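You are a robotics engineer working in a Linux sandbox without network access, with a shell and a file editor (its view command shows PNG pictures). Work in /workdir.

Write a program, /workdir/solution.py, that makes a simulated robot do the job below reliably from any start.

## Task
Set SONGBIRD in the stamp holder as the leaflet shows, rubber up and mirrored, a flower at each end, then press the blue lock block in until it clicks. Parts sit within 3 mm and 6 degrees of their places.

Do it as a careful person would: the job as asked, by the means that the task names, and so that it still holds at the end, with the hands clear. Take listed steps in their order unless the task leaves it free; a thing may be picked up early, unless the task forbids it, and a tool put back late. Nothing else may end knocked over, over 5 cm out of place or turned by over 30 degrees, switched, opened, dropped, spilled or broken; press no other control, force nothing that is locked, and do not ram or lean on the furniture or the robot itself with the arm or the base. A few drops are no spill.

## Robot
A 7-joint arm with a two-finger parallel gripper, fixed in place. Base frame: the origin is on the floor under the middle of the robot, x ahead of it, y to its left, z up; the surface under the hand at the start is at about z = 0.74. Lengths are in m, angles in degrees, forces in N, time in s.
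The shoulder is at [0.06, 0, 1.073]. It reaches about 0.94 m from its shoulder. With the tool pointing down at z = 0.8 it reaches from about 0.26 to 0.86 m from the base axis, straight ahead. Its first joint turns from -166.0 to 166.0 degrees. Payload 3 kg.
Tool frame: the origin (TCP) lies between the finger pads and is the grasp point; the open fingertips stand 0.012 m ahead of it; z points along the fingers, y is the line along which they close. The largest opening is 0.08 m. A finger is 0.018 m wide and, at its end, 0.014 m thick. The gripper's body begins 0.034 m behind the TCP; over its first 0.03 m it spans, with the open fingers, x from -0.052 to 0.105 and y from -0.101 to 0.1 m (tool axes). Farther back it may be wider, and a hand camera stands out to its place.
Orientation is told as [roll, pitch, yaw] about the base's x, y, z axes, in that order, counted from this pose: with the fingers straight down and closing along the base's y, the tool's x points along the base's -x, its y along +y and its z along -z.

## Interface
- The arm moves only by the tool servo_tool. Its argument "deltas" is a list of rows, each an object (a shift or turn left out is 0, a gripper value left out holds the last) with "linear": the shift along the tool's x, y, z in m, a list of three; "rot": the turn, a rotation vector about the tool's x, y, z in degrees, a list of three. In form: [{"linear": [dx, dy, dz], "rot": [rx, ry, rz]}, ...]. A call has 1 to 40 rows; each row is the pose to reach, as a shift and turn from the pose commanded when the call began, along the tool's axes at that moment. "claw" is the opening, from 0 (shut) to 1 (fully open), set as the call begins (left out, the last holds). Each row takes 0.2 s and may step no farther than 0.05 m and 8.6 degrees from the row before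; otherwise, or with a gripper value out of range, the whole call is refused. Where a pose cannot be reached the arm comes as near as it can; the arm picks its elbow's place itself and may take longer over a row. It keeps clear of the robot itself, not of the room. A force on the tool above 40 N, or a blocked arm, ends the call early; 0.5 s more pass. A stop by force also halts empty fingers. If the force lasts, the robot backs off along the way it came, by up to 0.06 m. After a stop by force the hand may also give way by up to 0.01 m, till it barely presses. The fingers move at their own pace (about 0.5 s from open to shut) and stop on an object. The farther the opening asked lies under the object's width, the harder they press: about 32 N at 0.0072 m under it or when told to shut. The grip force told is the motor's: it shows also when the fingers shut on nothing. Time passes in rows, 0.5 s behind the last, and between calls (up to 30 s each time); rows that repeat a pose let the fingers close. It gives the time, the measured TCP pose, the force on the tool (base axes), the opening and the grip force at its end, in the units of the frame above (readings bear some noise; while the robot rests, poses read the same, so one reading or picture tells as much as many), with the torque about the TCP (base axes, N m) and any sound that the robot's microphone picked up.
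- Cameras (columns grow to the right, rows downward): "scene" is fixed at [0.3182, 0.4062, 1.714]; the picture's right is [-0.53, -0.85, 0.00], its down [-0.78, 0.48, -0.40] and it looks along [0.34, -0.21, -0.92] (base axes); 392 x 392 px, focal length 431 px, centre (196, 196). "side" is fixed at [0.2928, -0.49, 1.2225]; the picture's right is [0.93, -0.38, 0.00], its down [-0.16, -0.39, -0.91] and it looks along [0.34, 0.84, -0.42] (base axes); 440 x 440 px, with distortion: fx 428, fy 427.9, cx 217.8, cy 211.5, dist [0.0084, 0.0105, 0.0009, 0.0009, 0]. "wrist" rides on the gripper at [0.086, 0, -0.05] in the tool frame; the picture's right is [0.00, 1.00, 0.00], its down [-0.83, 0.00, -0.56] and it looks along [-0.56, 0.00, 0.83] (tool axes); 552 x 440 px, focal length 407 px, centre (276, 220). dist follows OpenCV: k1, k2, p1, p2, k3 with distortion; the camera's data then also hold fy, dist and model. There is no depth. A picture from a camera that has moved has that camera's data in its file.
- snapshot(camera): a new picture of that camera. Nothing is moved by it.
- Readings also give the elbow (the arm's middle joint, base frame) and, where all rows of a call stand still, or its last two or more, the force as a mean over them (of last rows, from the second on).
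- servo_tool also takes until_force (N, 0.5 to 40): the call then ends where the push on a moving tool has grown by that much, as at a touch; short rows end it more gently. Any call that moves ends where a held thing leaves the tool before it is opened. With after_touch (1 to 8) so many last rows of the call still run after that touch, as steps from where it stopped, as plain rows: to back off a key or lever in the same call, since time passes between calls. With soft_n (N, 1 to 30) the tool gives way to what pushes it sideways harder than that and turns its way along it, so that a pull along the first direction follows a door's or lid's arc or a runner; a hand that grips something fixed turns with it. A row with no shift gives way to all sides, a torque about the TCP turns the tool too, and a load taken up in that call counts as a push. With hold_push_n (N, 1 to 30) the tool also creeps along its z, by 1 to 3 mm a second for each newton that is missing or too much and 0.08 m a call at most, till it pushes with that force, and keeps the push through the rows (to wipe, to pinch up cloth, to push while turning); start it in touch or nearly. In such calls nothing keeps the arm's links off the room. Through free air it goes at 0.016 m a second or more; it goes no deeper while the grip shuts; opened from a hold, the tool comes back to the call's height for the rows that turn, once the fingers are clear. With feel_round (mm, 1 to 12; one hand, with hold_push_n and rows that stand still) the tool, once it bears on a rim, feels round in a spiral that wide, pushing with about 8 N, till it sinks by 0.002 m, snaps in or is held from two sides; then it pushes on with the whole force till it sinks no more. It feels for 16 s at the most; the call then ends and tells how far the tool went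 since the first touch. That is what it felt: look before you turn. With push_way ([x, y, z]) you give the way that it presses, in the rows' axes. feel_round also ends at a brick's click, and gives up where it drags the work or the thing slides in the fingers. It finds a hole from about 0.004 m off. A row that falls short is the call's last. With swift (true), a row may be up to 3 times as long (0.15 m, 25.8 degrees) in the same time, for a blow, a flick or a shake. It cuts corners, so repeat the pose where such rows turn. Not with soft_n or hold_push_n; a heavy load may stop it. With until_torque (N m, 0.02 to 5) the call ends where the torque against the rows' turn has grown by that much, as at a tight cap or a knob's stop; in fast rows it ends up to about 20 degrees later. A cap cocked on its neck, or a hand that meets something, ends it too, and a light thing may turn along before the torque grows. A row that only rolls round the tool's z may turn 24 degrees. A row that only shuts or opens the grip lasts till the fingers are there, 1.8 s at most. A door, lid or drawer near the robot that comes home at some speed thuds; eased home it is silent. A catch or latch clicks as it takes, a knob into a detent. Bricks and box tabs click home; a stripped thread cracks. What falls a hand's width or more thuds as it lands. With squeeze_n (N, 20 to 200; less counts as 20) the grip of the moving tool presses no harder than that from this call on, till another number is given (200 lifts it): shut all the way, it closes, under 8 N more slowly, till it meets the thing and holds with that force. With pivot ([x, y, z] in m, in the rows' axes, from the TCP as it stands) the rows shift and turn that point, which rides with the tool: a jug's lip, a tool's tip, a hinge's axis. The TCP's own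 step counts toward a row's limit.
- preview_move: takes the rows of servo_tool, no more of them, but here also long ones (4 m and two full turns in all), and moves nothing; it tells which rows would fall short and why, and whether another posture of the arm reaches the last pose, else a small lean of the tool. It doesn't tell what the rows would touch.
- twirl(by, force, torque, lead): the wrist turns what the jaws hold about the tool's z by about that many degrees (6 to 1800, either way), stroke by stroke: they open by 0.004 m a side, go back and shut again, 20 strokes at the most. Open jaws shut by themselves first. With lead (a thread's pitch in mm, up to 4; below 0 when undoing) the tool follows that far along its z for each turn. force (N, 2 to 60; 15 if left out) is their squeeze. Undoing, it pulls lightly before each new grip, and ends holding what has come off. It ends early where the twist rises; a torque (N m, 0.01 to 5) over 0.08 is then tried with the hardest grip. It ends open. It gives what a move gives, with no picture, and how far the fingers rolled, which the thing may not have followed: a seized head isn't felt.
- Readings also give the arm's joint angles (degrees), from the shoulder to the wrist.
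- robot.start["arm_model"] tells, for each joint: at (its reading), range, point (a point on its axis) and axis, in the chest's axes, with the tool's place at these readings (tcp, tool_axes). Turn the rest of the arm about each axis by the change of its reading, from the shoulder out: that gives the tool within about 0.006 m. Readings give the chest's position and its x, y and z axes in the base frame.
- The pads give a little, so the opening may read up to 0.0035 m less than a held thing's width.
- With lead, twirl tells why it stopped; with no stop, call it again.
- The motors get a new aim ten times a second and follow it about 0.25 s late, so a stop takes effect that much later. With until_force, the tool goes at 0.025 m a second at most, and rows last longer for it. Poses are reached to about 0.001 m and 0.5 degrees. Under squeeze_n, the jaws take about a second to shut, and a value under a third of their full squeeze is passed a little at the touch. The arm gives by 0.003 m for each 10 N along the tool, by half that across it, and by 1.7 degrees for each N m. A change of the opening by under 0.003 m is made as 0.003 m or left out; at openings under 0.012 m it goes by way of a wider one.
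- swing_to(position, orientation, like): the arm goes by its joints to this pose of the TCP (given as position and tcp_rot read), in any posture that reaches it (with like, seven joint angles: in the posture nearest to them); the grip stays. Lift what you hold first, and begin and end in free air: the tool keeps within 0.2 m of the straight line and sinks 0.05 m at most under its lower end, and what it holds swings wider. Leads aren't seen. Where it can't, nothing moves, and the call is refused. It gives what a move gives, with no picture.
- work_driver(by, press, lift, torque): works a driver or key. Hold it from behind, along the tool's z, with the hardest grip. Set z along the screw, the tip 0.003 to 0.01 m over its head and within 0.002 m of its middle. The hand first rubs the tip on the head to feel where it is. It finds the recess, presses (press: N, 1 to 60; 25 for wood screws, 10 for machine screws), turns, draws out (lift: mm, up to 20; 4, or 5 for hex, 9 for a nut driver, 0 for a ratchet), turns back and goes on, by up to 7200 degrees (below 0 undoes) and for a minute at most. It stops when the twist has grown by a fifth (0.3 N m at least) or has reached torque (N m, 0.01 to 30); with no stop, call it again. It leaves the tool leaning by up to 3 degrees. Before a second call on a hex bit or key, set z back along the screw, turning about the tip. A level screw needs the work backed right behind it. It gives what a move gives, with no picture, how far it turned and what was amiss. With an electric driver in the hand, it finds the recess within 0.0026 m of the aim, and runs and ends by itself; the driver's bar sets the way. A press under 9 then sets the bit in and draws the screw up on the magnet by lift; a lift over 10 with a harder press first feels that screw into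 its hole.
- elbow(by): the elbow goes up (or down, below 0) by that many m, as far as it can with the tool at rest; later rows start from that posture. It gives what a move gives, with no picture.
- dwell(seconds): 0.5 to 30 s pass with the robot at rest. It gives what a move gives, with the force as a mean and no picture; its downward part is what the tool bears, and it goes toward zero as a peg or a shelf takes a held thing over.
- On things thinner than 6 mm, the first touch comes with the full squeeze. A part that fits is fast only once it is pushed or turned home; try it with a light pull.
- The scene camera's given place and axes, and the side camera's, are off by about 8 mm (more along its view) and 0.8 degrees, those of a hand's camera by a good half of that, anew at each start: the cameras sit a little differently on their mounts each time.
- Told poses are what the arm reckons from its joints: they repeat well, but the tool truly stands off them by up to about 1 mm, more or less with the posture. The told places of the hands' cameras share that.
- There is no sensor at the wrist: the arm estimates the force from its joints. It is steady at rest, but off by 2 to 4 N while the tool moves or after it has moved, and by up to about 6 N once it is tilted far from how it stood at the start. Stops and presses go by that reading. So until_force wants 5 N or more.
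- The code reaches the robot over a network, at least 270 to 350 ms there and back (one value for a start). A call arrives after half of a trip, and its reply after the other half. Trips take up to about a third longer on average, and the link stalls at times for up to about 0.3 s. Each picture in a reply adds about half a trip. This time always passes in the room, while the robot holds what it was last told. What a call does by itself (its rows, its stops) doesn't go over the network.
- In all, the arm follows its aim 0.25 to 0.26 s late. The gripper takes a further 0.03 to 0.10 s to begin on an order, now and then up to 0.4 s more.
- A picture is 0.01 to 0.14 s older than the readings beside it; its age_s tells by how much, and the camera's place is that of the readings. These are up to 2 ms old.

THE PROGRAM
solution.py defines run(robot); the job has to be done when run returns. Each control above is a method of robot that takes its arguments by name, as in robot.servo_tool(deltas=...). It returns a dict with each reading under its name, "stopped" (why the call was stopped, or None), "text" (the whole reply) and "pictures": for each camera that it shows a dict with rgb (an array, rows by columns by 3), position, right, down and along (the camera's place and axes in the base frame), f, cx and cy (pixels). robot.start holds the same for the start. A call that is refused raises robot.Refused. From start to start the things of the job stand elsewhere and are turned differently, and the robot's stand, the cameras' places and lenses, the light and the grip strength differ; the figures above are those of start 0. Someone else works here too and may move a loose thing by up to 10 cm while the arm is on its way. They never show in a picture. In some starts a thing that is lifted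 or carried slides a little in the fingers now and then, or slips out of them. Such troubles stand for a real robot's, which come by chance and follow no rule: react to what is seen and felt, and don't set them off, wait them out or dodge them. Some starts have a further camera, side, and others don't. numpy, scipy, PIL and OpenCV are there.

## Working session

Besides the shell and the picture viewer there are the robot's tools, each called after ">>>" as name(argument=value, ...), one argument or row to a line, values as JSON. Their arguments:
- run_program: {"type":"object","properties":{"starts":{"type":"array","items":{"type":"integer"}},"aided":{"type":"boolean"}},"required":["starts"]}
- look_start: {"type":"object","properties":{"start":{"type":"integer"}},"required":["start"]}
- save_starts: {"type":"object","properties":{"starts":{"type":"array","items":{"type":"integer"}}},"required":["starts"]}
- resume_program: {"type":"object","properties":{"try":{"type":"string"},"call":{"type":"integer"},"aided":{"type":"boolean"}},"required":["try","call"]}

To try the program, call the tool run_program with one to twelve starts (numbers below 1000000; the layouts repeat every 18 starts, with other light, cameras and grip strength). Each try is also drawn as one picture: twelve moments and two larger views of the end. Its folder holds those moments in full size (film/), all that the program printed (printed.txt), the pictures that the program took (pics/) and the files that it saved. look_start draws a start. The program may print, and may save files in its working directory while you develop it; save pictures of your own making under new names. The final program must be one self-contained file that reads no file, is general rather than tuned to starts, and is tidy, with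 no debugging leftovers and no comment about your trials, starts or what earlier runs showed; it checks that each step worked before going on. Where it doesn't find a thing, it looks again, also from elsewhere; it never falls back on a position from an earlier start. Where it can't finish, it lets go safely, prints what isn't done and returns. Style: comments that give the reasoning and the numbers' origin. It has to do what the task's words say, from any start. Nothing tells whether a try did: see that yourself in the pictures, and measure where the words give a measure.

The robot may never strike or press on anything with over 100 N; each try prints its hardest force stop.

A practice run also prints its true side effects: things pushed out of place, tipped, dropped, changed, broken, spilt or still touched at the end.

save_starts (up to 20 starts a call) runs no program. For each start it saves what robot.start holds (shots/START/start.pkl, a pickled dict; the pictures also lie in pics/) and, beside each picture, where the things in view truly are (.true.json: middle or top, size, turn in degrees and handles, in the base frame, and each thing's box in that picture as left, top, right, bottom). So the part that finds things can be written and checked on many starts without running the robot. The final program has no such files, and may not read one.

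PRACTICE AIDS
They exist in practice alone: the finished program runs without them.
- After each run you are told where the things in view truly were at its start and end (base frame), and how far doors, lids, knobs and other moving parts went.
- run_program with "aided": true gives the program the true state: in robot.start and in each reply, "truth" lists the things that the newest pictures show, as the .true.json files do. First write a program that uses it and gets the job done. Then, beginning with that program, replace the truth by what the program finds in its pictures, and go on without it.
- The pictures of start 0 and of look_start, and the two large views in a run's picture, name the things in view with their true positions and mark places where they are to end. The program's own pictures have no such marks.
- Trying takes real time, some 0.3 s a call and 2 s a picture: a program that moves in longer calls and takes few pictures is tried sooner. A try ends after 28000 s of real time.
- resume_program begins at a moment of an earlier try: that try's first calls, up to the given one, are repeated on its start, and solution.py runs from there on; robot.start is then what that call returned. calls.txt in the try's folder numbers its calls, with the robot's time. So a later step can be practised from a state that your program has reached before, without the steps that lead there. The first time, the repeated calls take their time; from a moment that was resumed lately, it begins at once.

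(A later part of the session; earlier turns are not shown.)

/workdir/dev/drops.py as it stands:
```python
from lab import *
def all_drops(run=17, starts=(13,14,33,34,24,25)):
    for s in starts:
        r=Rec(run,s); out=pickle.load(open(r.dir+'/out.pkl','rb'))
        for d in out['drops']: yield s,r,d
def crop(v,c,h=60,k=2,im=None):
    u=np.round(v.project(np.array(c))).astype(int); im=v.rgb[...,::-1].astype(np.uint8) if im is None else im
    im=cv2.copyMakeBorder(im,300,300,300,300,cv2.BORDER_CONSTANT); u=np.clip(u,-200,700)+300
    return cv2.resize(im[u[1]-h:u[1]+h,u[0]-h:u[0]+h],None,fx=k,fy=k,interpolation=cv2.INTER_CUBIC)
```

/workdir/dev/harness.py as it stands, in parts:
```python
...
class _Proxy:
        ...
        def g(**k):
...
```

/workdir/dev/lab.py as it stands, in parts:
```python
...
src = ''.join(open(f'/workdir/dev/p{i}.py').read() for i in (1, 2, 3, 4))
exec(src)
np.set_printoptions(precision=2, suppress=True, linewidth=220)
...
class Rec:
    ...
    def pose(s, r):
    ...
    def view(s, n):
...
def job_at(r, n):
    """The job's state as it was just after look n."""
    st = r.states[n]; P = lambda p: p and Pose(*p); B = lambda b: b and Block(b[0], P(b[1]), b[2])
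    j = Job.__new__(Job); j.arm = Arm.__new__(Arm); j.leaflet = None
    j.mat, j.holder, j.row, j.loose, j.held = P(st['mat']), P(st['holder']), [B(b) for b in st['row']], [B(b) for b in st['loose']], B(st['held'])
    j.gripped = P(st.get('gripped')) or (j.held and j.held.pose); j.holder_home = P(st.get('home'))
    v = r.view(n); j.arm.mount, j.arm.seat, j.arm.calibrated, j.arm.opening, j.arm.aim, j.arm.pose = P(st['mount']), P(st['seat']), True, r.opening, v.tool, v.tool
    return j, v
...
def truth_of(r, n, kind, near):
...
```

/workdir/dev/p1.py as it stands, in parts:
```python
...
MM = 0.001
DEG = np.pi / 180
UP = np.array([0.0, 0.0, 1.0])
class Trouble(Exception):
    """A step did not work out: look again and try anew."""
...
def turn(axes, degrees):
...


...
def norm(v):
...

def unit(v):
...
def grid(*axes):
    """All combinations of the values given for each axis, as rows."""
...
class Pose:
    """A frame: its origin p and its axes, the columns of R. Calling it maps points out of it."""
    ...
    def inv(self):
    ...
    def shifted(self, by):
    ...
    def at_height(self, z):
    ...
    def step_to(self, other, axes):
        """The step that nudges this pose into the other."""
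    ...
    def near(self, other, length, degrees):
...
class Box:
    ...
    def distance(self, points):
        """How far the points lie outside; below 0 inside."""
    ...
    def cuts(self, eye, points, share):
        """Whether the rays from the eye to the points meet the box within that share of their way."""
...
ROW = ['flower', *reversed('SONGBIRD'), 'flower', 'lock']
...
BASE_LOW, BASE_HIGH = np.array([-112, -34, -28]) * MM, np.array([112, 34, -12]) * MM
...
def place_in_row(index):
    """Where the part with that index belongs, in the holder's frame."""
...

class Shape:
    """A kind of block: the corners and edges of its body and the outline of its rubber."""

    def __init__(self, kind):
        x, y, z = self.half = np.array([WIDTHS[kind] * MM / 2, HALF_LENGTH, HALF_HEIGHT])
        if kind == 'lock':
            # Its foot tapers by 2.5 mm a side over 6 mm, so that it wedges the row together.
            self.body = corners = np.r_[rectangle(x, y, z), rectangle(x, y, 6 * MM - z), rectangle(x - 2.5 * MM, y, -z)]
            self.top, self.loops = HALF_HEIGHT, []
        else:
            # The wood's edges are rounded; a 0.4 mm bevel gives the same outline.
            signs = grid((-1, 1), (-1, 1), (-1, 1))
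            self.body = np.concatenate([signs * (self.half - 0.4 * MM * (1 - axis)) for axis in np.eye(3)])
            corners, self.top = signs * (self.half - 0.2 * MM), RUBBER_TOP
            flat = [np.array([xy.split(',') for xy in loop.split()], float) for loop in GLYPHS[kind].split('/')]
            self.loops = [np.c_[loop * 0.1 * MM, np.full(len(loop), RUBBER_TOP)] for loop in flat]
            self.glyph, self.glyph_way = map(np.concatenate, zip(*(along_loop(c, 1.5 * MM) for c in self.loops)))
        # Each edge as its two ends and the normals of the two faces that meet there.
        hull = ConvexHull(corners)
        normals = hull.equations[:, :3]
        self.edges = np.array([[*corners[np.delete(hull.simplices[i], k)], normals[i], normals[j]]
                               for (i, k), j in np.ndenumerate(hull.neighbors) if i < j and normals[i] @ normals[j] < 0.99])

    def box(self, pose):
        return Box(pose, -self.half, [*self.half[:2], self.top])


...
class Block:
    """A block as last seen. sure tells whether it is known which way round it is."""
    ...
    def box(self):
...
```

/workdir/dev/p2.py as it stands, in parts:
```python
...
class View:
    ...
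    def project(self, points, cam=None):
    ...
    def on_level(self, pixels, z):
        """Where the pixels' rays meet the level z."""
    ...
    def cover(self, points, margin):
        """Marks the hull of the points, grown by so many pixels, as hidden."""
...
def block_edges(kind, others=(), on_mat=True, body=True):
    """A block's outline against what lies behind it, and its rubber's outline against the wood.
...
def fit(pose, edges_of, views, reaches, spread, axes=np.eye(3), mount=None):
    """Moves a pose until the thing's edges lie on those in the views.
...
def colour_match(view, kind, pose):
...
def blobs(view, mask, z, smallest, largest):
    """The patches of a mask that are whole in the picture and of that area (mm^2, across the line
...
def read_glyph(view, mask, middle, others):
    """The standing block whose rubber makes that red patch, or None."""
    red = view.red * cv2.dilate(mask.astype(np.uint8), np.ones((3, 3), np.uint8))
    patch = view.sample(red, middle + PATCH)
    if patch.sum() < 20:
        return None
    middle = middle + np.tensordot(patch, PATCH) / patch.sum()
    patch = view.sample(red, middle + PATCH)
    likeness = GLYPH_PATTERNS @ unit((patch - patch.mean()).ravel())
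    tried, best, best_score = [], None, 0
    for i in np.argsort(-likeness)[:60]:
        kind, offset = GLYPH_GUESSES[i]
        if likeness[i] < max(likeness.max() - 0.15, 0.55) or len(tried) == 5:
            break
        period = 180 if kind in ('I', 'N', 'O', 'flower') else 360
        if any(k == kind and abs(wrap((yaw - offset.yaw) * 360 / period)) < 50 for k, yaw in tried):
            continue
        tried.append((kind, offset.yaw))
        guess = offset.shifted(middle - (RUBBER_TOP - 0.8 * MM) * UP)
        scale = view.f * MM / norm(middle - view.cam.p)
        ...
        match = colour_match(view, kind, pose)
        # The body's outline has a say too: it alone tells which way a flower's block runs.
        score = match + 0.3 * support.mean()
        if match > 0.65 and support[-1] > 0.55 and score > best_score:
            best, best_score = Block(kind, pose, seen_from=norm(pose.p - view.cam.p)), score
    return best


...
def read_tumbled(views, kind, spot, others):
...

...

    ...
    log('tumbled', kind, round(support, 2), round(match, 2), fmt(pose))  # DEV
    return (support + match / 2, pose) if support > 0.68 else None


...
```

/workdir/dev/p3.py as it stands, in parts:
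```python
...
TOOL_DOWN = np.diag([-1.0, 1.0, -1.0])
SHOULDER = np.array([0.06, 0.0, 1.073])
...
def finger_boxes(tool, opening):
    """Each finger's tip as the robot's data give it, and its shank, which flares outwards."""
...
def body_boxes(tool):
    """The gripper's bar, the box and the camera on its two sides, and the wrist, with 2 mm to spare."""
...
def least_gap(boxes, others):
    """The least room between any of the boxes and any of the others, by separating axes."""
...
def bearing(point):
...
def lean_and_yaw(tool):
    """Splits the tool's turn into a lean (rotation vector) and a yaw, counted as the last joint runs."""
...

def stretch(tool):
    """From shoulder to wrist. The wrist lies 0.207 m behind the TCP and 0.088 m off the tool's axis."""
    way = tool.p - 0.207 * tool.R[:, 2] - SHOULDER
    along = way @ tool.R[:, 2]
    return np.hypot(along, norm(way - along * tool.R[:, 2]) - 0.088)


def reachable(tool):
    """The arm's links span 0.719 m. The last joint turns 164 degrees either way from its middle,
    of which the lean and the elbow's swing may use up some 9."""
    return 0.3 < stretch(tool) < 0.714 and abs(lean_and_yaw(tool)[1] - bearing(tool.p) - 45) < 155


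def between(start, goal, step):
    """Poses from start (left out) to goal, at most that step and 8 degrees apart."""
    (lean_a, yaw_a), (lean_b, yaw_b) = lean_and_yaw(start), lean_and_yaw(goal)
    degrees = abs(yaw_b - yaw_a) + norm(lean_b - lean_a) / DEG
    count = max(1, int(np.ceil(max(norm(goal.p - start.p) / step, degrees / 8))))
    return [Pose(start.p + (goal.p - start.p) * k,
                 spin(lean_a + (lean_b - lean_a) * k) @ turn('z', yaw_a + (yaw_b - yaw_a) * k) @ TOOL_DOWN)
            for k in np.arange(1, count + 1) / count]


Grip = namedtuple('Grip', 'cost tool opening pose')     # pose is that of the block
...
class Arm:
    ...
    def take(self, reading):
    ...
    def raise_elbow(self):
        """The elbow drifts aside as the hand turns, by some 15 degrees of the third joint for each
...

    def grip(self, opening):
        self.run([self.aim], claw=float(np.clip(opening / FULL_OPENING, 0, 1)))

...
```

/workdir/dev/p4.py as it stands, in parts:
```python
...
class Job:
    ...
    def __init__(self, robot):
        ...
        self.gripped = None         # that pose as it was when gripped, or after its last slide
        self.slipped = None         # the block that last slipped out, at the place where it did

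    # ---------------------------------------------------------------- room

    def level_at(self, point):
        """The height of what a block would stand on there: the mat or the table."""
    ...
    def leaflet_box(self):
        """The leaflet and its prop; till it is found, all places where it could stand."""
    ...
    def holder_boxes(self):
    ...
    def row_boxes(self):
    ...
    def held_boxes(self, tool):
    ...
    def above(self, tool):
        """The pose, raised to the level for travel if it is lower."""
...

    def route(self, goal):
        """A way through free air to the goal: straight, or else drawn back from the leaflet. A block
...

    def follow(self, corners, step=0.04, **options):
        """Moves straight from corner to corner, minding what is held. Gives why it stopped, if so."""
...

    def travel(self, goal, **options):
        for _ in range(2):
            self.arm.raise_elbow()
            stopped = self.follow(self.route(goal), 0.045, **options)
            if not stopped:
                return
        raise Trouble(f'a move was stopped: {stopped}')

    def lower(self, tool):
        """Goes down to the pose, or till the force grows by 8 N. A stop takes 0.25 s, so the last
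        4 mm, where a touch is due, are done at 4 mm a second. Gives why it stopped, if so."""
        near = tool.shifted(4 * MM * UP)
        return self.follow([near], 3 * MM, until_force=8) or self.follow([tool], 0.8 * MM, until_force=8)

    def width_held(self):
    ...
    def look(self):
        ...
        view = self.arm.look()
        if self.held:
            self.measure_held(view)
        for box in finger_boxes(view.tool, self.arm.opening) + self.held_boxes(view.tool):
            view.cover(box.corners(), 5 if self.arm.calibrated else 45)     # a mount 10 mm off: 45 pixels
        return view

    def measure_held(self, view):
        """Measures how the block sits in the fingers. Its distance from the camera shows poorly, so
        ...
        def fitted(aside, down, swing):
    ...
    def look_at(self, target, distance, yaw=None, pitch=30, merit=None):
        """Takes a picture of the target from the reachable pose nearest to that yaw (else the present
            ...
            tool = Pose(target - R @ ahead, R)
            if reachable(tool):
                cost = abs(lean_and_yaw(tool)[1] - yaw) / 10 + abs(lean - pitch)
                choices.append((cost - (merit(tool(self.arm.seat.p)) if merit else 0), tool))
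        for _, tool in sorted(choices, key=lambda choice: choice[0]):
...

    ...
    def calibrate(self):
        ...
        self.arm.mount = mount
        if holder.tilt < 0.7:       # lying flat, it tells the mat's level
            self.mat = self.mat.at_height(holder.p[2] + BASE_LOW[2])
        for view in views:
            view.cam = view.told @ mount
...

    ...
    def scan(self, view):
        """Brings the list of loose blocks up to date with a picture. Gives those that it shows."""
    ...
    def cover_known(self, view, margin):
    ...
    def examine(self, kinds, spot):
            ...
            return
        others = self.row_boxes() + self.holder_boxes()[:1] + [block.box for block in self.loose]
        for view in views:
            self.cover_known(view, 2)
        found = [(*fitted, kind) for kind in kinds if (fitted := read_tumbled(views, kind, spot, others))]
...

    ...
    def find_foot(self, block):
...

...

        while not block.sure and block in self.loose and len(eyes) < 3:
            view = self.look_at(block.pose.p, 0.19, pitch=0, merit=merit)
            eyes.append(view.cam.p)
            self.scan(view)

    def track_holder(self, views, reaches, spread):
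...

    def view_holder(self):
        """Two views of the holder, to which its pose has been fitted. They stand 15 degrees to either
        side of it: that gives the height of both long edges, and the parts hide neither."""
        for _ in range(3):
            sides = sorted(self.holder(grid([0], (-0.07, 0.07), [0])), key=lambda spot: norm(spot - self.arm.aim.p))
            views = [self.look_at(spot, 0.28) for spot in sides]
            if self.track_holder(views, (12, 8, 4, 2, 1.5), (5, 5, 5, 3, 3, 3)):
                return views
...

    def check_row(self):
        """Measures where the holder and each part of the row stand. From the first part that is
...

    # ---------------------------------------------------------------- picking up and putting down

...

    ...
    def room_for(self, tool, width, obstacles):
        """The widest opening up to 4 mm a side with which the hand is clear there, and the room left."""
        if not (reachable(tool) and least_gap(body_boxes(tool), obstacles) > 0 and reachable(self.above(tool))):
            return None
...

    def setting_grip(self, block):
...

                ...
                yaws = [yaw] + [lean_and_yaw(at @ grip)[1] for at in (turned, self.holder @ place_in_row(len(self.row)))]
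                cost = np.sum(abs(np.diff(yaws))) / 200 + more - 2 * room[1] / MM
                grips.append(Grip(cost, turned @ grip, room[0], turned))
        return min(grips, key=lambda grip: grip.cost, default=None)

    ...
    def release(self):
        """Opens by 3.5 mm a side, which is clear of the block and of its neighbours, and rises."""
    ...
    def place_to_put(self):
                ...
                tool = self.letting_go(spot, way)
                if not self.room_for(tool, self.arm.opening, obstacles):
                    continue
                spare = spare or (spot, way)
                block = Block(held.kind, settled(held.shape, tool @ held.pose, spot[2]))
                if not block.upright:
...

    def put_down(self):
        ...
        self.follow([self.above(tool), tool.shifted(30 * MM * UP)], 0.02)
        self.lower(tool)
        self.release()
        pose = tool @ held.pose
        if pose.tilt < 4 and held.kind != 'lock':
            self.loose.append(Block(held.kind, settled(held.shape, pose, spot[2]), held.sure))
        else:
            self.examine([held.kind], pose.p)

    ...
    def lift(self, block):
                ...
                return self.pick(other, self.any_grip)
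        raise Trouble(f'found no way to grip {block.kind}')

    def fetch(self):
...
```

```bash
cd /workdir/dev; cp p2.py old/p2_v18.py; cp p3.py old/p3_v18.py; cp p4.py old/p4_v18.py; cat > t21.py <<'EOF'
exec(open('lab.py').read().replace("exec(src)", "exec(src.replace('''            best, best_score = Block(kind, pose, seen_from=norm(pose.p - view.cam.p)), score''', '''            best, best_score = Block(kind, pose, seen_from=norm(pose.p - view.cam.p)), score; best.info = (match, support)'''))"))
def log(*a): pass
rows = []
for st in (13, 19, 24, 29, 34, 14, 17):
    r = Rec(18, st)
    ns = [int(r.log[i - 1].split('#')[1]) for i, l in enumerate(r.log) if l.startswith('scan') and 'look #' in r.log[i - 1]]
    for n in ns:
        j, v = job_at(r, n)
        if not j.holder: continue
        fixed = j.holder_boxes() + j.row_boxes()
        for patch, middle in blobs(v, v.red > 0.5, j.mat.p[2] + 25 * MM, 30, 330):
            middle = v.on_level(v.project(middle), j.level_at(middle) + 25 * MM)
            if j.leaflet_box().distance(middle) < 0 or any(box.cuts(v.cam.p, middle, 1) for box in fixed): continue
            others = fixed + [b.box for b in j.loose if norm(b.pose.p - middle) > 22 * MM]
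            b = read_glyph(v, patch, middle, others)
            if b:
                t = truth_of(r, n, b.kind, b.pose.p)
                e = norm(np.array(t['centre']) - b.pose.p - [0, 0, .001]) * 1e3 if t else -1
                rows.append((st, n, b.kind, round(e, 1), round(b.info[0], 2), b.info[1].round(2), round(b.seen_from, 2)))
print(len(rows))
for row in sorted(rows, key=lambda x: x[5][0])[:25]: print(row)
print('bad'); 
for row in rows:
    if row[3] > 3.5 or row[3] < 0: print(row)
EOF
time python3 t21.py; cat t16.py | head -50
```

```text
311
(13, 109, 'I', np.float64(17.1), np.float64(0.73), array([0.02, 0.77]), np.float64(0.13))
(13, 125, 'I', np.float64(21.6), np.float64(0.78), array([0.05, 0.7 ]), np.float64(0.18))
(19, 224, 'G', np.float64(1.9), np.float64(0.88), array([0.22, 0.81]), np.float64(0.15))
(19, 146, 'I', np.float64(2.6), np.float64(0.73), array([0.38, 1.  ]), np.float64(0.19))
(19, 141, 'I', np.float64(2.9), np.float64(0.67), array([0.43, 1.  ]), np.float64(0.19))
(13, 92, 'I', np.float64(1.2), np.float64(0.9), array([0.45, 1.  ]), np.float64(0.19))
(19, 58, 'B', np.float64(1.4), np.float64(0.73), array([0.53, 1.  ]), np.float64(0.27))
(19, 144, 'I', np.float64(1.8), np.float64(0.76), array([0.53, 1.  ]), np.float64(0.19))
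(13, 125, 'S', np.float64(0.6), np.float64(0.83), array([0.55, 0.74]), np.float64(0.42))
(19, 58, 'G', np.float64(1.8), np.float64(0.69), array([0.56, 1.  ]), np.float64(0.29))
(17, 134, 'B', np.float64(0.7), np.float64(0.91), array([0.58, 0.89]), np.float64(0.15))
(29, 217, 'G', np.float64(0.6), np.float64(0.87), array([0.59, 0.97]), np.float64(0.14))
(19, 39, 'I', np.float64(2.1), np.float64(0.75), array([0.6, 1. ]), np.float64(0.22))
(19, 42, 'I', np.float64(1.7), np.float64(0.66), array([0.6, 1. ]), np.float64(0.28))
(34, 52, 'N', np.float64(1.1), np.float64(0.68), array([0.61, 0.99]), np.float64(0.27))
(19, 188, 'B', np.float64(2.0), np.float64(0.89), array([0.62, 0.93]), np.float64(0.16))
(24, 124, 'I', np.float64(0.8), np.float64(0.86), array([0.63, 1.  ]), np.float64(0.17))
(13, 94, 'I', np.float64(0.9), np.float64(0.91), array([0.65, 1.  ]), np.float64(0.16))
(19, 96, 'D', np.float64(1.4), np.float64(0.83), array([0.65, 0.96]), np.float64(0.16))
(24, 50, 'I', np.float64(0.7), np.float64(0.72), array([0.65, 1.  ]), np.float64(0.21))
(17, 171, 'G', np.float64(0.6), np.float64(0.91), array([0.65, 0.99]), np.float64(0.15))
(13, 92, 'S', np.float64(1.7), np.float64(0.91), array([0.66, 0.89]), np.float64(0.15))
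(13, 292, 'S', np.float64(1.2), np.float64(0.79), array([0.68, 0.95]), np.float64(0.32))
(34, 64, 'A', np.float64(1.6), np.float64(0.85), array([0.69, 0.84]), np.float64(0.16))
(19, 269, 'N', np.float64(2.9), np.float64(0.74), array([0.71, 1.  ]), np.float64(0.19))
bad
(13, 109, 'I', np.float64(17.1), np.float64(0.73), array([0.02, 0.77]), np.float64(0.13))
(13, 125, 'I', np.float64(21.6), np.float64(0.78), array([0.05, 0.7 ]), np.float64(0.18))
(34, 267, 'flower', np.float64(167.7), np.float64(0.68), array([1.  , 0.66]), np.float64(0.45))
from drops import *
import time
for s in (13,14,33,34,24,25):
    r=Rec(17,s); out=pickle.load(open(r.dir+'/out.pkl','rb')); j,_=job_at(r,out['leaf'][0])
    t0=time.time(); L=find_leaflet([r.view(n) for n in out['leaf']], j.mat)
    t=[t for t in r.calls[out['leaf'][0]-1][2]['truth'] if 'leaflet' in t['name']][0]
    foot=Pose(t['centre'],turn('z',t['yaw']+90))([-0.0965,0,-0.133])
    print(s, L and ((L.p-foot)@j.mat.R/MM, round(wrap(L.yaw-t['yaw']-90),1)), '%.1f'%(time.time()-t0))
for s, r, d in all_drops():
    t = d['truth']; c = np.array(t['centre']); views = [r.view(n) for n in d['close']]
    j, v = job_at(r, d['close'][0]); others = j.row_boxes() + j.holder_boxes()[:1] + [b.box for b in j.loose]
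    for v in views:
        for box in j.row_boxes()+[b.box for b in j.loose if norm(b.pose.p-c)>0.015]: v.cover(box.corners(),2)
    rng=np.random.default_rng(s); t0=time.time()
    print(s, t['tilt'], end=' ')
    sc,p=read_tumbled(views,d['kind'],c+rng.uniform(-1,1,3)*.013,others)
    if abs(p.tilt-t['tilt'])>6 or norm(p.p-c)>0.0045: print('   BAD', (p.p-c)/MM)
print(time.time()-t0)
real	0m8.587s
user	0m15.742s
sys	0m0.539s
```

```bash
cd /workdir/dev; grep "calibrate\|^mat\|holder found\|firmness\|shift" ../runs/018_start19/log.txt | head -14 | cut -c1-200; grep "^scan" ../runs/018_start19/log.txt | head -40 | cut -c1-200; python3 - <<'EOF'
import pickle
st, calls = pickle.load(open('/workdir/runs/018_start19/calls.pkl','rb'))
print([t for t in st['truth'] if 'holder' in t['name']])
EOF
```

```text
holder found [585.0 170.9 768.4 y175.6 t1.1]
calibrate [585.5 163.0 771.0 y175.6 t0.6] [-7.13 -1.48 -3.37 -0.01 -0.12  0.05] [1. 1.]
calibrate [585.9 163.6 774.4 y175.4 t0.4] [-5.48  2.03 -6.54  0.38 -0.31  0.25] [1. 1. 1.]
calibrate [586.0 164.1 775.0 y175.3 t0.5] [-4.95  1.57 -6.99  0.27 -0.34  0.28] [1. 1. 1. 1.]
calibrate [586.1 164.1 775.1 y175.3 t0.6] [-4.78  1.53 -7.17  0.24 -0.36  0.3 ] [1. 1. 1. 1. 1.]
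calibrate [586.1 164.3 775.5 y175.3 t0.7] [-4.47  1.88 -7.85  0.27 -0.39  0.37] [1.   1.   1.   1.   1.   0.95]
calibrate [586.0 164.4 775.6 y175.4 t0.7] [-4.29  2.58 -7.78  0.41 -0.38  0.2 ] [1.   1.   1.   1.   1.   0.95 1.  ]
mat [671.4 169.3 747.6 y-0.0 t0.0]
firmness -12.990340662698912 [ 69.59 -12.99]
shift holder [586.0 164.4 775.6 y175.4 t0.7] [621.0 164.4 775.6 y175.4 t0.0]
firmness 26.253062366915465 [108.84  26.25]
firmness 26.211233943392724 [108.8   26.21]
firmness 26.12612507781628 [108.72  26.13]
firmness 26.633556987533417 [109.22  26.63]
scan N?(0.6,-0.4,-1.3,-179)
scan 
scan 
scan 
scan 
scan N?(0.7,0.3,-1.3,180)
scan 
scan flower(-0.3,-0.7,-1.3,180) R(-0.1,-0.3,-1.3,0) O?(-0.2,-0.2,-1.3,-1) B(0.6,-0.3,-1.3,-1) lock(0.5,-1.4,-0.4,0)
scan O?(-0.4,-1.0,-1.3,-0) R(-0.3,-1.2,-1.3,0) B(0.3,-0.7,-1.3,1)
scan S?(0.9,-0.3,-1.3,0) I?(1.3,0.1,-1.3,180) D(1.0,-0.6,-1.3,-1)
scan flower(0.5,-0.4,-1.3,-1) A(0.5,-0.6,-1.3,-1) I?(0.8,-0.4,-1.3,178) S?(0.8,-0.6,-1.3,-2) D(0.8,-0.8,-1.3,0)
scan 
scan T(1.9,-0.6,-1.3,-0) S?(1.7,-1.7,-1.3,0)
scan T(1.2,0.1,-1.3,-0)
scan flower(-0.4,0.3,-1.3,-179) T(0.4,0.7,-1.3,-1)
scan I?(0.9,-1.4,-1.3,-180) T(0.5,-0.9,-1.3,-0) S?(0.4,-1.5,-1.3,-0) flower(-0.4,0.3,-1.3,-179) A(0.2,-1.2,-1.3,-0)
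scan N?(0.7,-1.0,-1.3,180) D(0.9,-0.8,-1.3,1) I?(0.9,-1.4,-1.3,-180) S?(0.8,-0.5,-1.3,2) A(0.3,-0.4,-1.3,1) T(0.5,-0.9,-1.3,-0) flower(-0.4,0.3,-1.3,-179)
scan N?(1.8,-0.6,-1.3,180)
scan N?(1.8,-0.6,-1.3,180) D(0.9,-0.8,-1.3,1)
scan N?(1.8,-0.6,-1.3,180) D(0.9,-0.8,-1.3,1) A(0.3,-0.4,-1.3,1)
scan N?(0.0,-0.4,-1.3,-180)
scan N?(0.0,-0.4,-1.3,-180)
scan R(-0.4,-0.7,-1.3,-0) O?(-0.4,-0.6,-1.3,0) G(0.5,-1.1,-1.3,-0) E(0.1,-0.6,-1.3,0) B(0.5,-0.3,-1.3,0)
scan A(0.3,-0.4,-1.3,1) N?(0.0,-0.4,-1.3,-180) S?(0.8,-0.5,-1.3,2)
scan A(0.6,-0.4,-1.2,-0) flower(0.6,0.4,-1.3,-180) T(1.8,1.0,-1.3,0)
scan R(-0.4,-0.7,-1.3,-0)
scan N(-1.1,-0.8,-1.3,-0) D(-0.5,-0.3,-1.3,-0) S(-0.7,0.3,-1.3,1)
scan R(-0.4,-0.7,-1.3,-0) O?(-0.4,-0.6,-1.3,0)
scan R(-0.1,0.2,-1.3,-0) E(0.8,0.4,-1.2,-1) O?(-0.3,0.8,-1.3,2)
scan A(0.6,-0.4,-1.2,-0) N(-1.1,-0.8,-1.3,-0) S(-0.7,0.3,-1.3,1)
scan I?(2.6,-0.5,-1.3,180)
scan I?(1.0,0.9,-1.3,-179) T(1.8,1.0,-1.3,0)
scan I?(2.3,0.2,-1.3,-179)
scan I?(0.2,-0.9,-1.3,-180)
scan A(0.6,-0.4,-1.2,-0) N(1.2,-1.6,-1.3,-0)
scan I(-0.1,0.1,-1.3,0) A(0.6,-0.4,-1.2,-0)
scan I(2.2,-0.5,-1.3,1)
scan 
scan B(1.5,-0.3,-1.3,0)
scan 
[{'name': 'brass stamp holder', 'centre': [0.586, 0.165, 0.762], 'size': [0.224, 0.068, 0.028], 'yaw': 176.0, 'tilt': 1, 'foot_top_z': [0.747, 0.777]}]
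```

```bash
cd /workdir/dev; time python3 t16.py 2>&1 | grep -v leaflet | awk '{print $1,$2,$4,$5,$6}' | tr '\n' ';'
```

```text
13 (array([ -0.54, 1.73]), np.float64(-0.0));14 (array([3.38, , 3.2 ]),;33 (array([2.66, 1.17]), np.float64(-0.3)) 0.9;34 (array([1.27, 1.99]), np.float64(-0.2)) 0.9;24 (array([2.39, 0.64]), np.float64(-0.6)) 0.9;25 (array([1.71, 3.13]), np.float64(-0.1)) 1.0;13 52 G 0.87 0.89;13 90 N 0.92 0.79;13 90 S 0.94 0.68;13 90 I 0.95 0.67;13 90 lock 0.86 0.96;13 51 B 0.86 0.89;14 90 G 0.77 0.82;14 90 N 0.84 0.68;14 90 O 0.9 0.32;14 90 S 0.93 0.8;14 90 I 0.9 0.71;14 90 lock 0.98 0.96;14 90 B 0.96 0.66;14 90 flower 0.91 0.85;33 90 G 0.9 0.8;33 62 O 0.9 0.76;33 90 S 0.85 0.81;33 90 I 0.96 0.48;33 90 lock 0.88 0.87;33 90 flower 0.87 0.83;34 90 G 0.94 0.82;34 90 N 0.82 0.76;34 90 S 0.89 0.73;34 90 lock 0.79 0.96;34 90 B 0.81 0.74;34 90 flower 0.89 0.79;24 180 G 0.95 1.0;24 66 N 0.88 0.79;24 90 O 0.83 0.6;24 90 S 0.83 0.8;24 180 lock 0.94 0.97;24 180 B 0.92 1.0;24 90 flower 0.89 0.78;25 0 N 0.8 0.89;25 180 O 0.95 1.0;25 90 S 0.85 0.79;25 90 I 0.87 0.82;25 180 lock 0.95 0.96;4.759042501449585    ;
real	2m16.025s
user	2m15.221s
sys	0m0.956s
```

```bash
cd /workdir/dev; python3 - <<'EOF'
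import re
def sub(path, old, new, count=1):
    s = open(path).read()
    assert s.count(old) >= 1, (path, old[:60])
    assert count != 1 or s.count(old) == 1, ('many', path, old[:60])
    open(path, 'w').write(s.replace(old, new))

# p2
sub('p2.py', """        # The body's outline has a say too: it alone tells which way a flower's block runs.
        score = match + 0.3 * support.mean()
        if match > 0.65 and support[-1] > 0.55 and score > best_score:""",
"""        # The body's outline has a say too: it alone tells which way a flower's block runs, and an I
        # from the rubber's flank of a block that lies on its side.
        score = match + 0.3 * support.mean()
        if match > 0.65 and support[-1] > 0.55 and support[0] > 0.15 and score > best_score:""")
sub('p2.py', """    return (support + match / 2, pose) if support > 0.68 else None""",
"""    return (support + match / 2, pose) if support > 0.7 and support + match / 2 > 1 else None""")

# p3
sub('p3.py', '''def stretch(tool):
    """From shoulder to wrist. The wrist lies 0.207 m behind the TCP and 0.088 m off the tool's axis."""
    way = tool.p - 0.207 * tool.R[:, 2] - SHOULDER
    along = way @ tool.R[:, 2]
    return np.hypot(along, norm(way - along * tool.R[:, 2]) - 0.088)


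def reachable(tool):
    """The arm's links span 0.719 m. The last joint turns 164 degrees either way from its middle,
    of which the lean and the elbow's swing may use up some 9."""
    return 0.3 < stretch(tool) < 0.714 and abs(lean_and_yaw(tool)[1] - bearing(tool.p) - 45) < 155
''', '''def stretch(tool):
    """From shoulder to wrist. The wrist lies 0.207 m behind the TCP and 0.088 m off the tool's axis."""
    way = tool.p - 0.207 * tool.R[:, 2] - SHOULDER
    along = way @ tool.R[:, 2]
    return np.hypot(along, norm(way - along * tool.R[:, 2]) - 0.088)


def wrist_bend(tool):
    """The sixth joint's angle, reckoned in the arm's plane with the elbow up. The upper arm spans
    0.327 m and the forearm 0.393 m, at 12 degrees to its axis."""
    out = unit((tool.p - SHOULDER) * [1, 1, 0])
    pitch = np.arctan2(tool.R[:, 2] @ out, tool.R[2, 2]) % (2 * np.pi)
    wrist = (tool.p - SHOULDER) @ (UP + 1j * out) - (0.207 - 0.088j) * np.exp(1j * pitch)
    corner = np.arccos(np.clip((abs(wrist) ** 2 + 0.393 ** 2 - 0.327 ** 2) / (2 * 0.393 * abs(wrist)), -1, 1))
    return (pitch - np.angle(wrist) - corner) / DEG - 12


def reachable(tool):
    """The arm's links span 0.719 m and the sixth joint ends at -33 degrees. The last joint turns 164
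    degrees either way from its middle, of which the lean and the elbow's swing may use up some 9."""
    return (0.3 < stretch(tool) < 0.714 and wrist_bend(tool) > -20
            and abs(lean_and_yaw(tool)[1] - bearing(tool.p) - 45) < 155)
''')
EOF
cat > t22.py <<'EOF'
exec(open('lab.py').read())
rows=[]
for st in (13,24,19):
    r=Rec(18,st)
    for n,k,o in r.calls:
        if n=='servo_tool':
            t=r.pose(o); J=o['joint angles']; rows.append((wrist_bend(t),J[5],J[4],J[2],J[1]))
rows=np.array(rows); g=rows[(abs(rows[:,2])<20)&(abs(rows[:,3])<25)]
print(len(g), np.percentile(g[:,0]-g[:,1],[1,10,50,90,99]))
print(rows[np.argsort(rows[:,0])[:25]].round(0).tolist())
EOF
python3 t22.py
```

```text
575 [-3.19 -1.31 -0.25  0.09  0.93]
[[-51.0, 30.0, -154.0, 62.0, 83.0], [-51.0, 30.0, -154.0, 62.0, 83.0], [-50.0, 31.0, -154.0, 62.0, 83.0], [-48.0, 30.0, -150.0, 64.0, 80.0], [-46.0, 30.0, -147.0, 66.0, 78.0], [-46.0, 30.0, -147.0, 67.0, 76.0], [-35.0, -32.0, -5.0, -35.0, 46.0], [-35.0, -32.0, -5.0, -35.0, 46.0], [-35.0, -33.0, -5.0, -35.0, 46.0], [-34.0, -33.0, -18.0, -48.0, 49.0], [-34.0, -31.0, -5.0, -36.0, 43.0], [-32.0, -33.0, -17.0, -11.0, 46.0], [-31.0, -32.0, -17.0, -11.0, 46.0], [-31.0, -32.0, -17.0, -11.0, 46.0], [-30.0, -30.0, -9.0, -6.0, 50.0], [-30.0, -30.0, -9.0, -6.0, 50.0], [-29.0, -30.0, -18.0, -10.0, 41.0], [-29.0, -30.0, -9.0, -6.0, 50.0], [-28.0, -28.0, -9.0, -6.0, 46.0], [-27.0, -28.0, -18.0, -10.0, 37.0], [-27.0, -28.0, -19.0, -11.0, 38.0], [-27.0, -27.0, -11.0, -7.0, 44.0], [-26.0, -26.0, -10.0, -5.0, 42.0], [-11.0, 9.0, -93.0, 12.0, 38.0], [-11.0, 9.0, -93.0, 12.0, 38.0]]
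```

```bash
cd /workdir/dev; cat > ed.py <<'EOF'
def sub(path, old, new):
    s = open(path).read()
    assert s.count(old) == 1, (s.count(old), path, old[:70])
    open(path, 'w').write(s.replace(old, new))
EOF
python3 - <<'EOF'
from ed import sub
sub('p4.py', """        self.slipped = None         # the block that last slipped out, at the place where it did
""", """        self.slipped = None         # the block that last slipped out, at the place where it did
        self.barred = []            # poses of the tool that the arm failed to get to
""")
sub('p4.py', '''    def route(self, goal):''', '''    def usable(self, tool):
        """Whether the pose is in reach, and unlike those that the arm failed to get to."""
        return reachable(tool) and not any(tool.near(old.at_height(tool.p[2]), 25 * MM, 12) for old in self.barred)

    def route(self, goal):''')
sub('p4.py', '''    def travel(self, goal, **options):
        for _ in range(2):
            self.arm.raise_elbow()
            stopped = self.follow(self.route(goal), 0.045, **options)
            if not stopped:
                return
        raise Trouble(f'a move was stopped: {stopped}')
''', '''    def travel(self, goal, **options):
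        for _ in range(2):
            self.arm.raise_elbow()
            if self.arm.wound_up():
                # Here the upper arm stands upright, so it can turn about itself with the hand at rest.
                self.follow(self.route(Pose(SHOULDER + turn('z', bearing(goal.p)) @ [0.52, 0, -0.065],
                                            turn('z', bearing(goal.p)) @ TOOL_DOWN)), 0.045)
                self.arm.unwind()
            stopped = self.follow(self.route(goal), 0.045, **options)
            if not stopped:
                return
        self.barred.append(goal)
        raise Trouble(f'a move was stopped: {stopped}')
''')
sub('p3.py', '''    def grip(self, opening):''', '''    def wound_up(self):
        """Whether the first and third joints have turned far against each other."""
        return abs(self.reading['joint angles'][2]) > 80

    def unwind(self):
        """Takes the plain posture for the present pose; the angles are those of the arm at the start."""
        self.take(self.robot.swing_to(position=self.reading['position'], orientation=self.reading['tcp_rot'],
                                      like=[bearing(self.pose.p), 0, 0, 128, 0, 52, 0]))
        log('   unwind', np.array(self.reading['joint angles']).round().astype(int), self.aim.step_to(self.pose, np.eye(3)) / np.repeat([MM, DEG], 3), self.reading['stopped'], self.reading['t'])  # DEV
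        self.aim = self.pose

    def grip(self, opening):''')
sub('p4.py', '''        if self.held:
            self.measure_held(view)
        for box in finger_boxes(view.tool, self.arm.opening) + self.held_boxes(view.tool):
            view.cover(box.corners(), 5 if self.arm.calibrated else 45)     # a mount 10 mm off: 45 pixels
        return view
''', '''        hidden = [box.corners() for box in finger_boxes(view.tool, self.arm.opening)]
        if self.held:
            self.measure_held(view)
            # What shows between the fingers, beyond the block, is seen too flatly to be measured.
            hidden += [np.concatenate(hidden), self.held_boxes(view.tool)[0].corners()]
        for corners in hidden:
            view.cover(corners, 5 if self.arm.calibrated else 45)       # a mount 10 mm off: 45 pixels
        return view
''')
sub('p4.py', '''            if reachable(tool):
                cost = abs(lean_and_yaw(tool)[1] - yaw) / 10 + abs(lean - pitch)
''', '''            if self.usable(tool):
                # With the wrist nearly straight, small turns of the hand swing the whole arm about.
                cost = abs(lean_and_yaw(tool)[1] - yaw) / 10 + abs(lean - pitch) + 2 * max(0, 25 - wrist_bend(tool))
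''')
sub('p4.py', '''        if holder.tilt < 0.7:       # lying flat, it tells the mat's level
            self.mat = self.mat.at_height(holder.p[2] + BASE_LOW[2])
''', '''        if holder.tilt < 1.5:       # it tells the mat's level, though an end over the edge may sag
            self.mat = self.mat.at_height(holder(grid((-0.08, 0.08), [0], [BASE_LOW[2]]))[:, 2].max())
''')
sub('p4.py', "others = self.row_boxes() + self.holder_boxes()[:1] + [block.box for block in self.loose]\n        for view in views:\n            self.cover_known(view, 2)",
             "others = self.row_boxes() + self.holder_boxes() + [block.box for block in self.loose]\n        for view in views:\n            self.cover_known(view, 2)")
sub('p4.py', '''        while not block.sure and block in self.loose and len(eyes) < 3:
            view = self.look_at(block.pose.p, 0.19, pitch=0, merit=merit)
            eyes.append(view.cam.p)
            self.scan(view)
''', '''        while not block.sure and block in self.loose and len(eyes) < 3:
            view = self.look_at(block.pose.p, 0.19, pitch=0, merit=merit)
            eyes.append(view.cam.p)
            self.scan(view)
''')
sub('p4.py', '''    def view_holder(self):
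        """Two views of the holder, to which its pose has been fitted. They stand 15 degrees to either
        side of it: that gives the height of both long edges, and the parts hide neither."""
        for _ in range(3):
            sides = sorted(self.holder(grid([0], (-0.07, 0.07), [0])), key=lambda spot: norm(spot - self.arm.aim.p))
            views = [self.look_at(spot, 0.28) for spot in sides]
''', '''    def view_holder(self, yaw):
        """Two views of the holder, to which its pose has been fitted. They stand 15 degrees to either
        side of it: that gives the height of both long edges, and the parts hide neither."""
        for _ in range(3):
            sides = sorted(self.holder(grid([0], (-0.07, 0.07), [0])), key=lambda spot: norm(spot - self.arm.aim.p))
            views = [self.look_at(spot, 0.28, yaw) for spot in sides]
''')
s = open('p4.py').read()
a, b = s.index('    def check_row(self):'), s.index('    # ---------------------------------------------------------------- picking up')
s = s[:a] + '''    def measure_part(self, index, views):
        """The pose of that part of the row in the holder's frame, or None if it is not about there."""
        kind, place = ROW[index], place_in_row(index)
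        edges = block_edges(kind, self.holder_boxes()[1:] * (kind == 'lock'), on_mat=False, body=kind == 'lock')
        fits = []
        for shift in grid((0, -2, 2, 5), [0], (0.5, 3)) * MM:
            pose, _, support = fit(self.holder @ place.shifted(shift), edges, views, (3, 2, 1.5),
                                   (2, 1, 1, 0.5, 0.5, 1), self.holder.R)
            fits.append((support.mean(), np.mean([colour_match(view, kind, pose) for view in views]), pose))
            if fits[-1][0] > 0.9:
                break
        support, match, pose = max(fits, key=lambda found: found[0] + found[1])
        log('  row', kind, place.step_to(self.holder.inv() @ pose, np.eye(3)) / np.repeat([MM, DEG], 3), round(support, 2), round(match, 2), len(fits))  # DEV
        return self.holder.inv() @ pose if support > 0.5 and match > 0.45 else None

    def check_row(self):
        """Measures where the holder and each part of the row stand. From the first part that is
        missing or off its place, also when seen from another side, the parts count as loose again."""
        for turned in (0, 60):
            views = self.view_holder(lean_and_yaw(self.arm.aim)[1] + turned)
            poses = [self.measure_part(index, views) for index in range(len(self.row))]
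            sound = next((index for index, pose in enumerate(poses) if not (pose and in_place(index, pose))), len(poses))
            if sound == len(poses):
                break
        log('ROW BAD from', sound) if sound < len(self.row) else None  # DEV
        self.row = [Block(kind, pose, True) for kind, pose in zip(ROW, poses[:sound])]
        self.loose += [Block(kind, self.holder @ pose, True) for kind, pose in zip(ROW[sound:], poses[sound:]) if pose]
        self.checked = True
        self.scan(views[1])

''' + s[b:]
open('p4.py', 'w').write(s)
sub('p1.py', '''class Shape:''', '''def in_place(index, pose):
    """The task allows 3 mm and 6 degrees; the rest is left for the error of measuring. The lock
    stands up to 2 mm high till it is pressed."""
    off = place_in_row(index).step_to(pose, np.eye(3))
    return norm(off[:2]) < 2.5 * MM and abs(off[2]) < (4 if ROW[index] == 'lock' else 2.5) * MM and norm(off[3:]) < 4 * DEG


class Shape:''')
sub('p4.py', "        if not (reachable(tool) and least_gap(body_boxes(tool), obstacles) > 0 and reachable(self.above(tool))):",
             "        if not (self.usable(tool) and least_gap(body_boxes(tool), obstacles) > 0 and reachable(self.above(tool))):")
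sub('p4.py', '''                cost = np.sum(abs(np.diff(yaws))) / 200 + more - 2 * room[1] / MM
''', '''                cost = np.sum(abs(np.diff(yaws))) / 200 + more - 2 * room[1] / MM
                cost += 3 * (block.kind == 'lock' and way == 0)     # better with the camera at the pin's end
''')
sub('p4.py', '''                if not self.room_for(tool, self.arm.opening, obstacles):
                    continue
                spare = spare or (spot, way)
''', '''                if wrist_bend(tool) < 10 or not self.room_for(tool, self.arm.opening, obstacles):
                    continue
                spare = spare or (spot, way)
''')
sub('p4.py', '''        self.lower(tool)
        self.release()
        pose = tool @ held.pose
''', '''        self.lower(tool)
        if not self.arm.pose.near(tool, 4 * MM, 3):
            self.barred.append(tool)
            raise Trouble(f'{held.kind} did not come down on the mat')
        self.release()
        pose = tool @ held.pose
''')
sub('p4.py', '''        raise Trouble(f'found no way to grip {block.kind}')
''', '''        self.loose.remove(block)        # so it is searched for and measured afresh
        raise Trouble(f'found no way to grip {block.kind}')
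''')
EOF
cat t19.py; time python3 t19.py
```

```text
from lab import *
import time
L=pickle.load(open('layouts.pkl','rb'))
def make(k):
    T=list(L[k].values()); g=lambda w:[t for t in T if w in t['name']][0]
    j=Job.__new__(Job); j.arm=Arm.__new__(Arm); j.arm.calibrated=True; j.arm.opening=0.034; j.arm.aim=Pose([.55,.2,.95],TOOL_DOWN)
    m=g('board'); j.mat=Pose(m['centre'],turn('z',m['yaw']+90)).at_height(.749); h=g('holder'); j.holder=j.holder_home=Pose(h['centre'],turn('z',h['yaw'])).at_height(.777)
    l=g('leaflet'); leaf=Pose(Pose(l['centre'],turn('z',l['yaw']+90))([-0.0965,0,-0.133]),turn('yz',[26.8,l['yaw']+90]))
    j.row=[]; j.held=None; j.leaflet=None; j.loose=[]
    for t in T:
        if 'block' in t['name']:
            w=t['name'].split(); kind='flower' if w[0]=='flower' else 'lock' if w[1]=='lock' else w[1].upper()
            b=Block(kind,Pose(t['centre'],turn('z',t['yaw'])).at_height(.761),True)
            if not any(norm(o.pose.p-b.pose.p)<.005 for o in j.loose): j.loose.append(b)
    return j,leaf
if __name__=='__main__':
  for k in range(18):
    j,leaf=make(k); out=[]; t0=time.time()
    for i,kind in enumerate(ROW):
        bs=[b for b in j.loose if b.kind==kind]
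        if not bs: out.append("no-"+kind); j.row.append(Block(kind,place_in_row(i),True)); continue
        b=min(bs,key=lambda b:not j.setting_grip(b))
        if not j.setting_grip(b):
            g=j.any_grip(b); tag=''
            if not g:
                j.leaflet=leaf; g=j.any_grip(b); tag='L'; j.leaflet=None
            if g:
                lean=norm(lean_and_yaw(g.tool)[0])/DEG
                j.held=Block(kind,g.tool.inv()@b.pose,True); j.loose.remove(b); j.arm.aim=j.above(g.tool); spot,way=j.place_to_put(); 
                ok=bool(j.setting_grip(Block(kind,settled(b.shape,j.letting_go(spot,way)@j.held.pose,.749)))); j.held=None; j.loose.append(b)
                out.append(f'{kind}{tag}'+(f'(l{lean:.0f} c{g.cost:.0f} s{stretch(g.tool):.3f})' if g.cost>3 else '')+('' if ok else ' NOPLACE'))
            else: out.append(f'{kind} NONE at {j.mat.inv()(b.pose.p)[:2]/MM}')
        j.loose.remove(b); j.row.append(Block(kind,place_in_row(i),True))
    print(k,' '.join(out),'%.0fs'%(time.time()-t0))Traceback (most recent call last):
  File "/workdir/dev/t19.py", line 22, in <module>
    b=min(bs,key=lambda b:not j.setting_grip(b))
  File "/workdir/dev/t19.py", line 22, in <lambda>
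    b=min(bs,key=lambda b:not j.setting_grip(b))
                              ~~~~~~~~~~~~~~^^^
  File "<string>", line 1413, in setting_grip
  File "<string>", line 1391, in room_for
  File "<string>", line 1034, in usable
AttributeError: 'Job' object has no attribute 'barred'

real	0m0.453s
user	0m0.569s
sys	0m0.048s
```

```bash
cd /workdir/dev; sed -i 's/j.row=\[\]; j.held=None;/j.barred=[]; j.row=[]; j.held=None;/' t19.py; sed -i 's/j.arm = Arm.__new__(Arm); j.leaflet = None/j.arm = Arm.__new__(Arm); j.leaflet = None; j.barred = []/' lab.py; time python3 t19.py
```

```text
0 D I(l12 c7 s0.700) B flower 2s
1 I(l40 c7 s0.700) B G 1s
2 I(l24 c4 s0.701) no-flower lock(l32 c5 s0.701) 1s
3 I 0s
4 B G(l28 c5 s0.700) S lock(l24 c3 s0.698) 1s
5 D no-flower lock 0s
6 I(l44 c12 s0.700) G(l16 c4 s0.629) 1s
7 I G(l40 c6 s0.599) S 1s
8 I 0s
9 R 1s
10 S 0s
11 I(l44 c12 s0.712) B(l36 c5 s0.625) G(l16 c10 s0.627) S flower 2s
12 D I S 0s
13 I(l44 c9 s0.704) S no-flower 0s
14 D 0s
15 I 0s
16 D I(l44 c21 s0.709) N 1s
17 B G 0s
real	0m12.861s
user	0m12.993s
sys	0m0.056s
```

```bash
cd /workdir; ls start0/pics; cat start0/pics/000_scene.json | head -c 1500; echo; ls; ls shots/0/pics; python3 -c "
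import json
d=json.load(open('shots/0/pics/000_scene.true.json'))
d = d if isinstance(d,list) else d
print(json.dumps(d)[:2500])"
```

```text
000_scene.json
000_scene.png
000_side.json
000_side.png
000_wrist.json
000_wrist.png
{"position": [0.3182, 0.4062, 1.714], "right": [-0.5283, -0.8491, 0.0], "down": [-0.7796, 0.485, -0.3961], "along": [0.3363, -0.2093, -0.9182], "f": 431.3, "cx": 196.0, "cy": 196.0, "age_s": 0.026}
dev
pics
runs
shots
solution.py
start0
v
000_scene.json
000_scene.png
000_scene.true.json
000_side.json
000_side.png
000_side.true.json
000_wrist.json
000_wrist.png
000_wrist.true.json
{"time_s": 0.0, "things": [{"name": "brass stamp holder", "centre": [0.534, 0.271, 0.762], "size": [0.224, 0.068, 0.028], "yaw": -125.0, "tilt": 2, "foot_top_z": [0.745, 0.779], "box": [144, 242, 243, 277]}, {"name": "flower block", "centre": [0.632, 0.567, 0.762], "size": [0.015, 0.026, 0.026], "yaw": 100.0, "tilt": 0, "foot_top_z": [0.749, 0.775], "box": [49, 285, 64, 300]}, {"name": "letter d block", "centre": [0.75, 0.419, 0.762], "size": [0.017, 0.026, 0.026], "yaw": 171.0, "tilt": 0, "foot_top_z": [0.749, 0.775], "box": [85, 210, 100, 223]}, {"name": "letter r block", "centre": [0.624, 0.045, 0.762], "size": [0.018, 0.026, 0.026], "yaw": -4.0, "tilt": 0, "foot_top_z": [0.749, 0.775], "box": [246, 174, 259, 188]}, {"name": "letter i block", "centre": [0.682, 0.53, 0.762], "size": [0.011, 0.026, 0.026], "yaw": 23.0, "tilt": 0, "foot_top_z": [0.749, 0.775], "box": [56, 258, 69, 272]}, {"name": "letter b block", "centre": [0.796, 0.181, 0.762], "size": [0.017, 0.026, 0.026], "yaw": 118.0, "tilt": 0, "foot_top_z": [0.749, 0.775], "box": [162, 148, 175, 162]}, {"name": "letter g block", "centre": [0.804, 0.016, 0.762], "size": [0.018, 0.026, 0.026], "yaw": -174.0, "tilt":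 0, "foot_top_z": [0.749, 0.775], "box": [215, 116, 227, 130]}, {"name": "letter n block", "centre": [0.662, 0.384, 0.762], "size": [0.017, 0.026, 0.026], "yaw": -59.0, "tilt": 0, "foot_top_z": [0.749, 0.775], "box": [116, 232, 130, 246]}, {"name": "letter o block", "centre": [0.643, 0.105, 0.762], "size": [0.019, 0.026, 0.026], "yaw": -89.0, "tilt": 0, "foot_top_z": [0.749, 0.775], "box": [221, 179, 234, 194]}, {"name": "letter s block", "centre": [0.69, 0.489, 0.762], "size": [0.017, 0.026, 0.026], "yaw": -72.0, "tilt": 0, "foot_top_z": [0.749, 0.775], "box": [69, 245, 85, 260]}, {"name": "flower block", "centre": [0.665, 0.021, 0.762], "size": [0.015, 0.026, 0.026], "yaw": -79.0, "tilt": 0, "foot_top_z": [0.749, 0.775], "box": [244, 156, 257, 171]}, {"name": "blue lock block", "centre": [0.684, -0.077, 0.761], "size": [0.022, 0.026, 0.024], "yaw": -13.0, "tilt": 0, "foot_top_z": [0.749, 0.773], "box": [271, 133, 285, 146]}, {"name": "letter a block", "centre": [0.643, 0.495, 0.762], "size": [0.018, 0.026, 0.026], "yaw": -90.0, "tilt": 0, "foot_top_z": [0.749, 0.775], "box": [77, 263, 91, 279]}, {"name": "word stamp project board", "centre": [0.673, 0.27, 0.747], "size": [0.84, 0.31, 0.015], "yaw": -90.0, "tilt": 0, "foot_top_z": [0.74, 0.755], "box": [0, 92, 340, 372]}]}
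```

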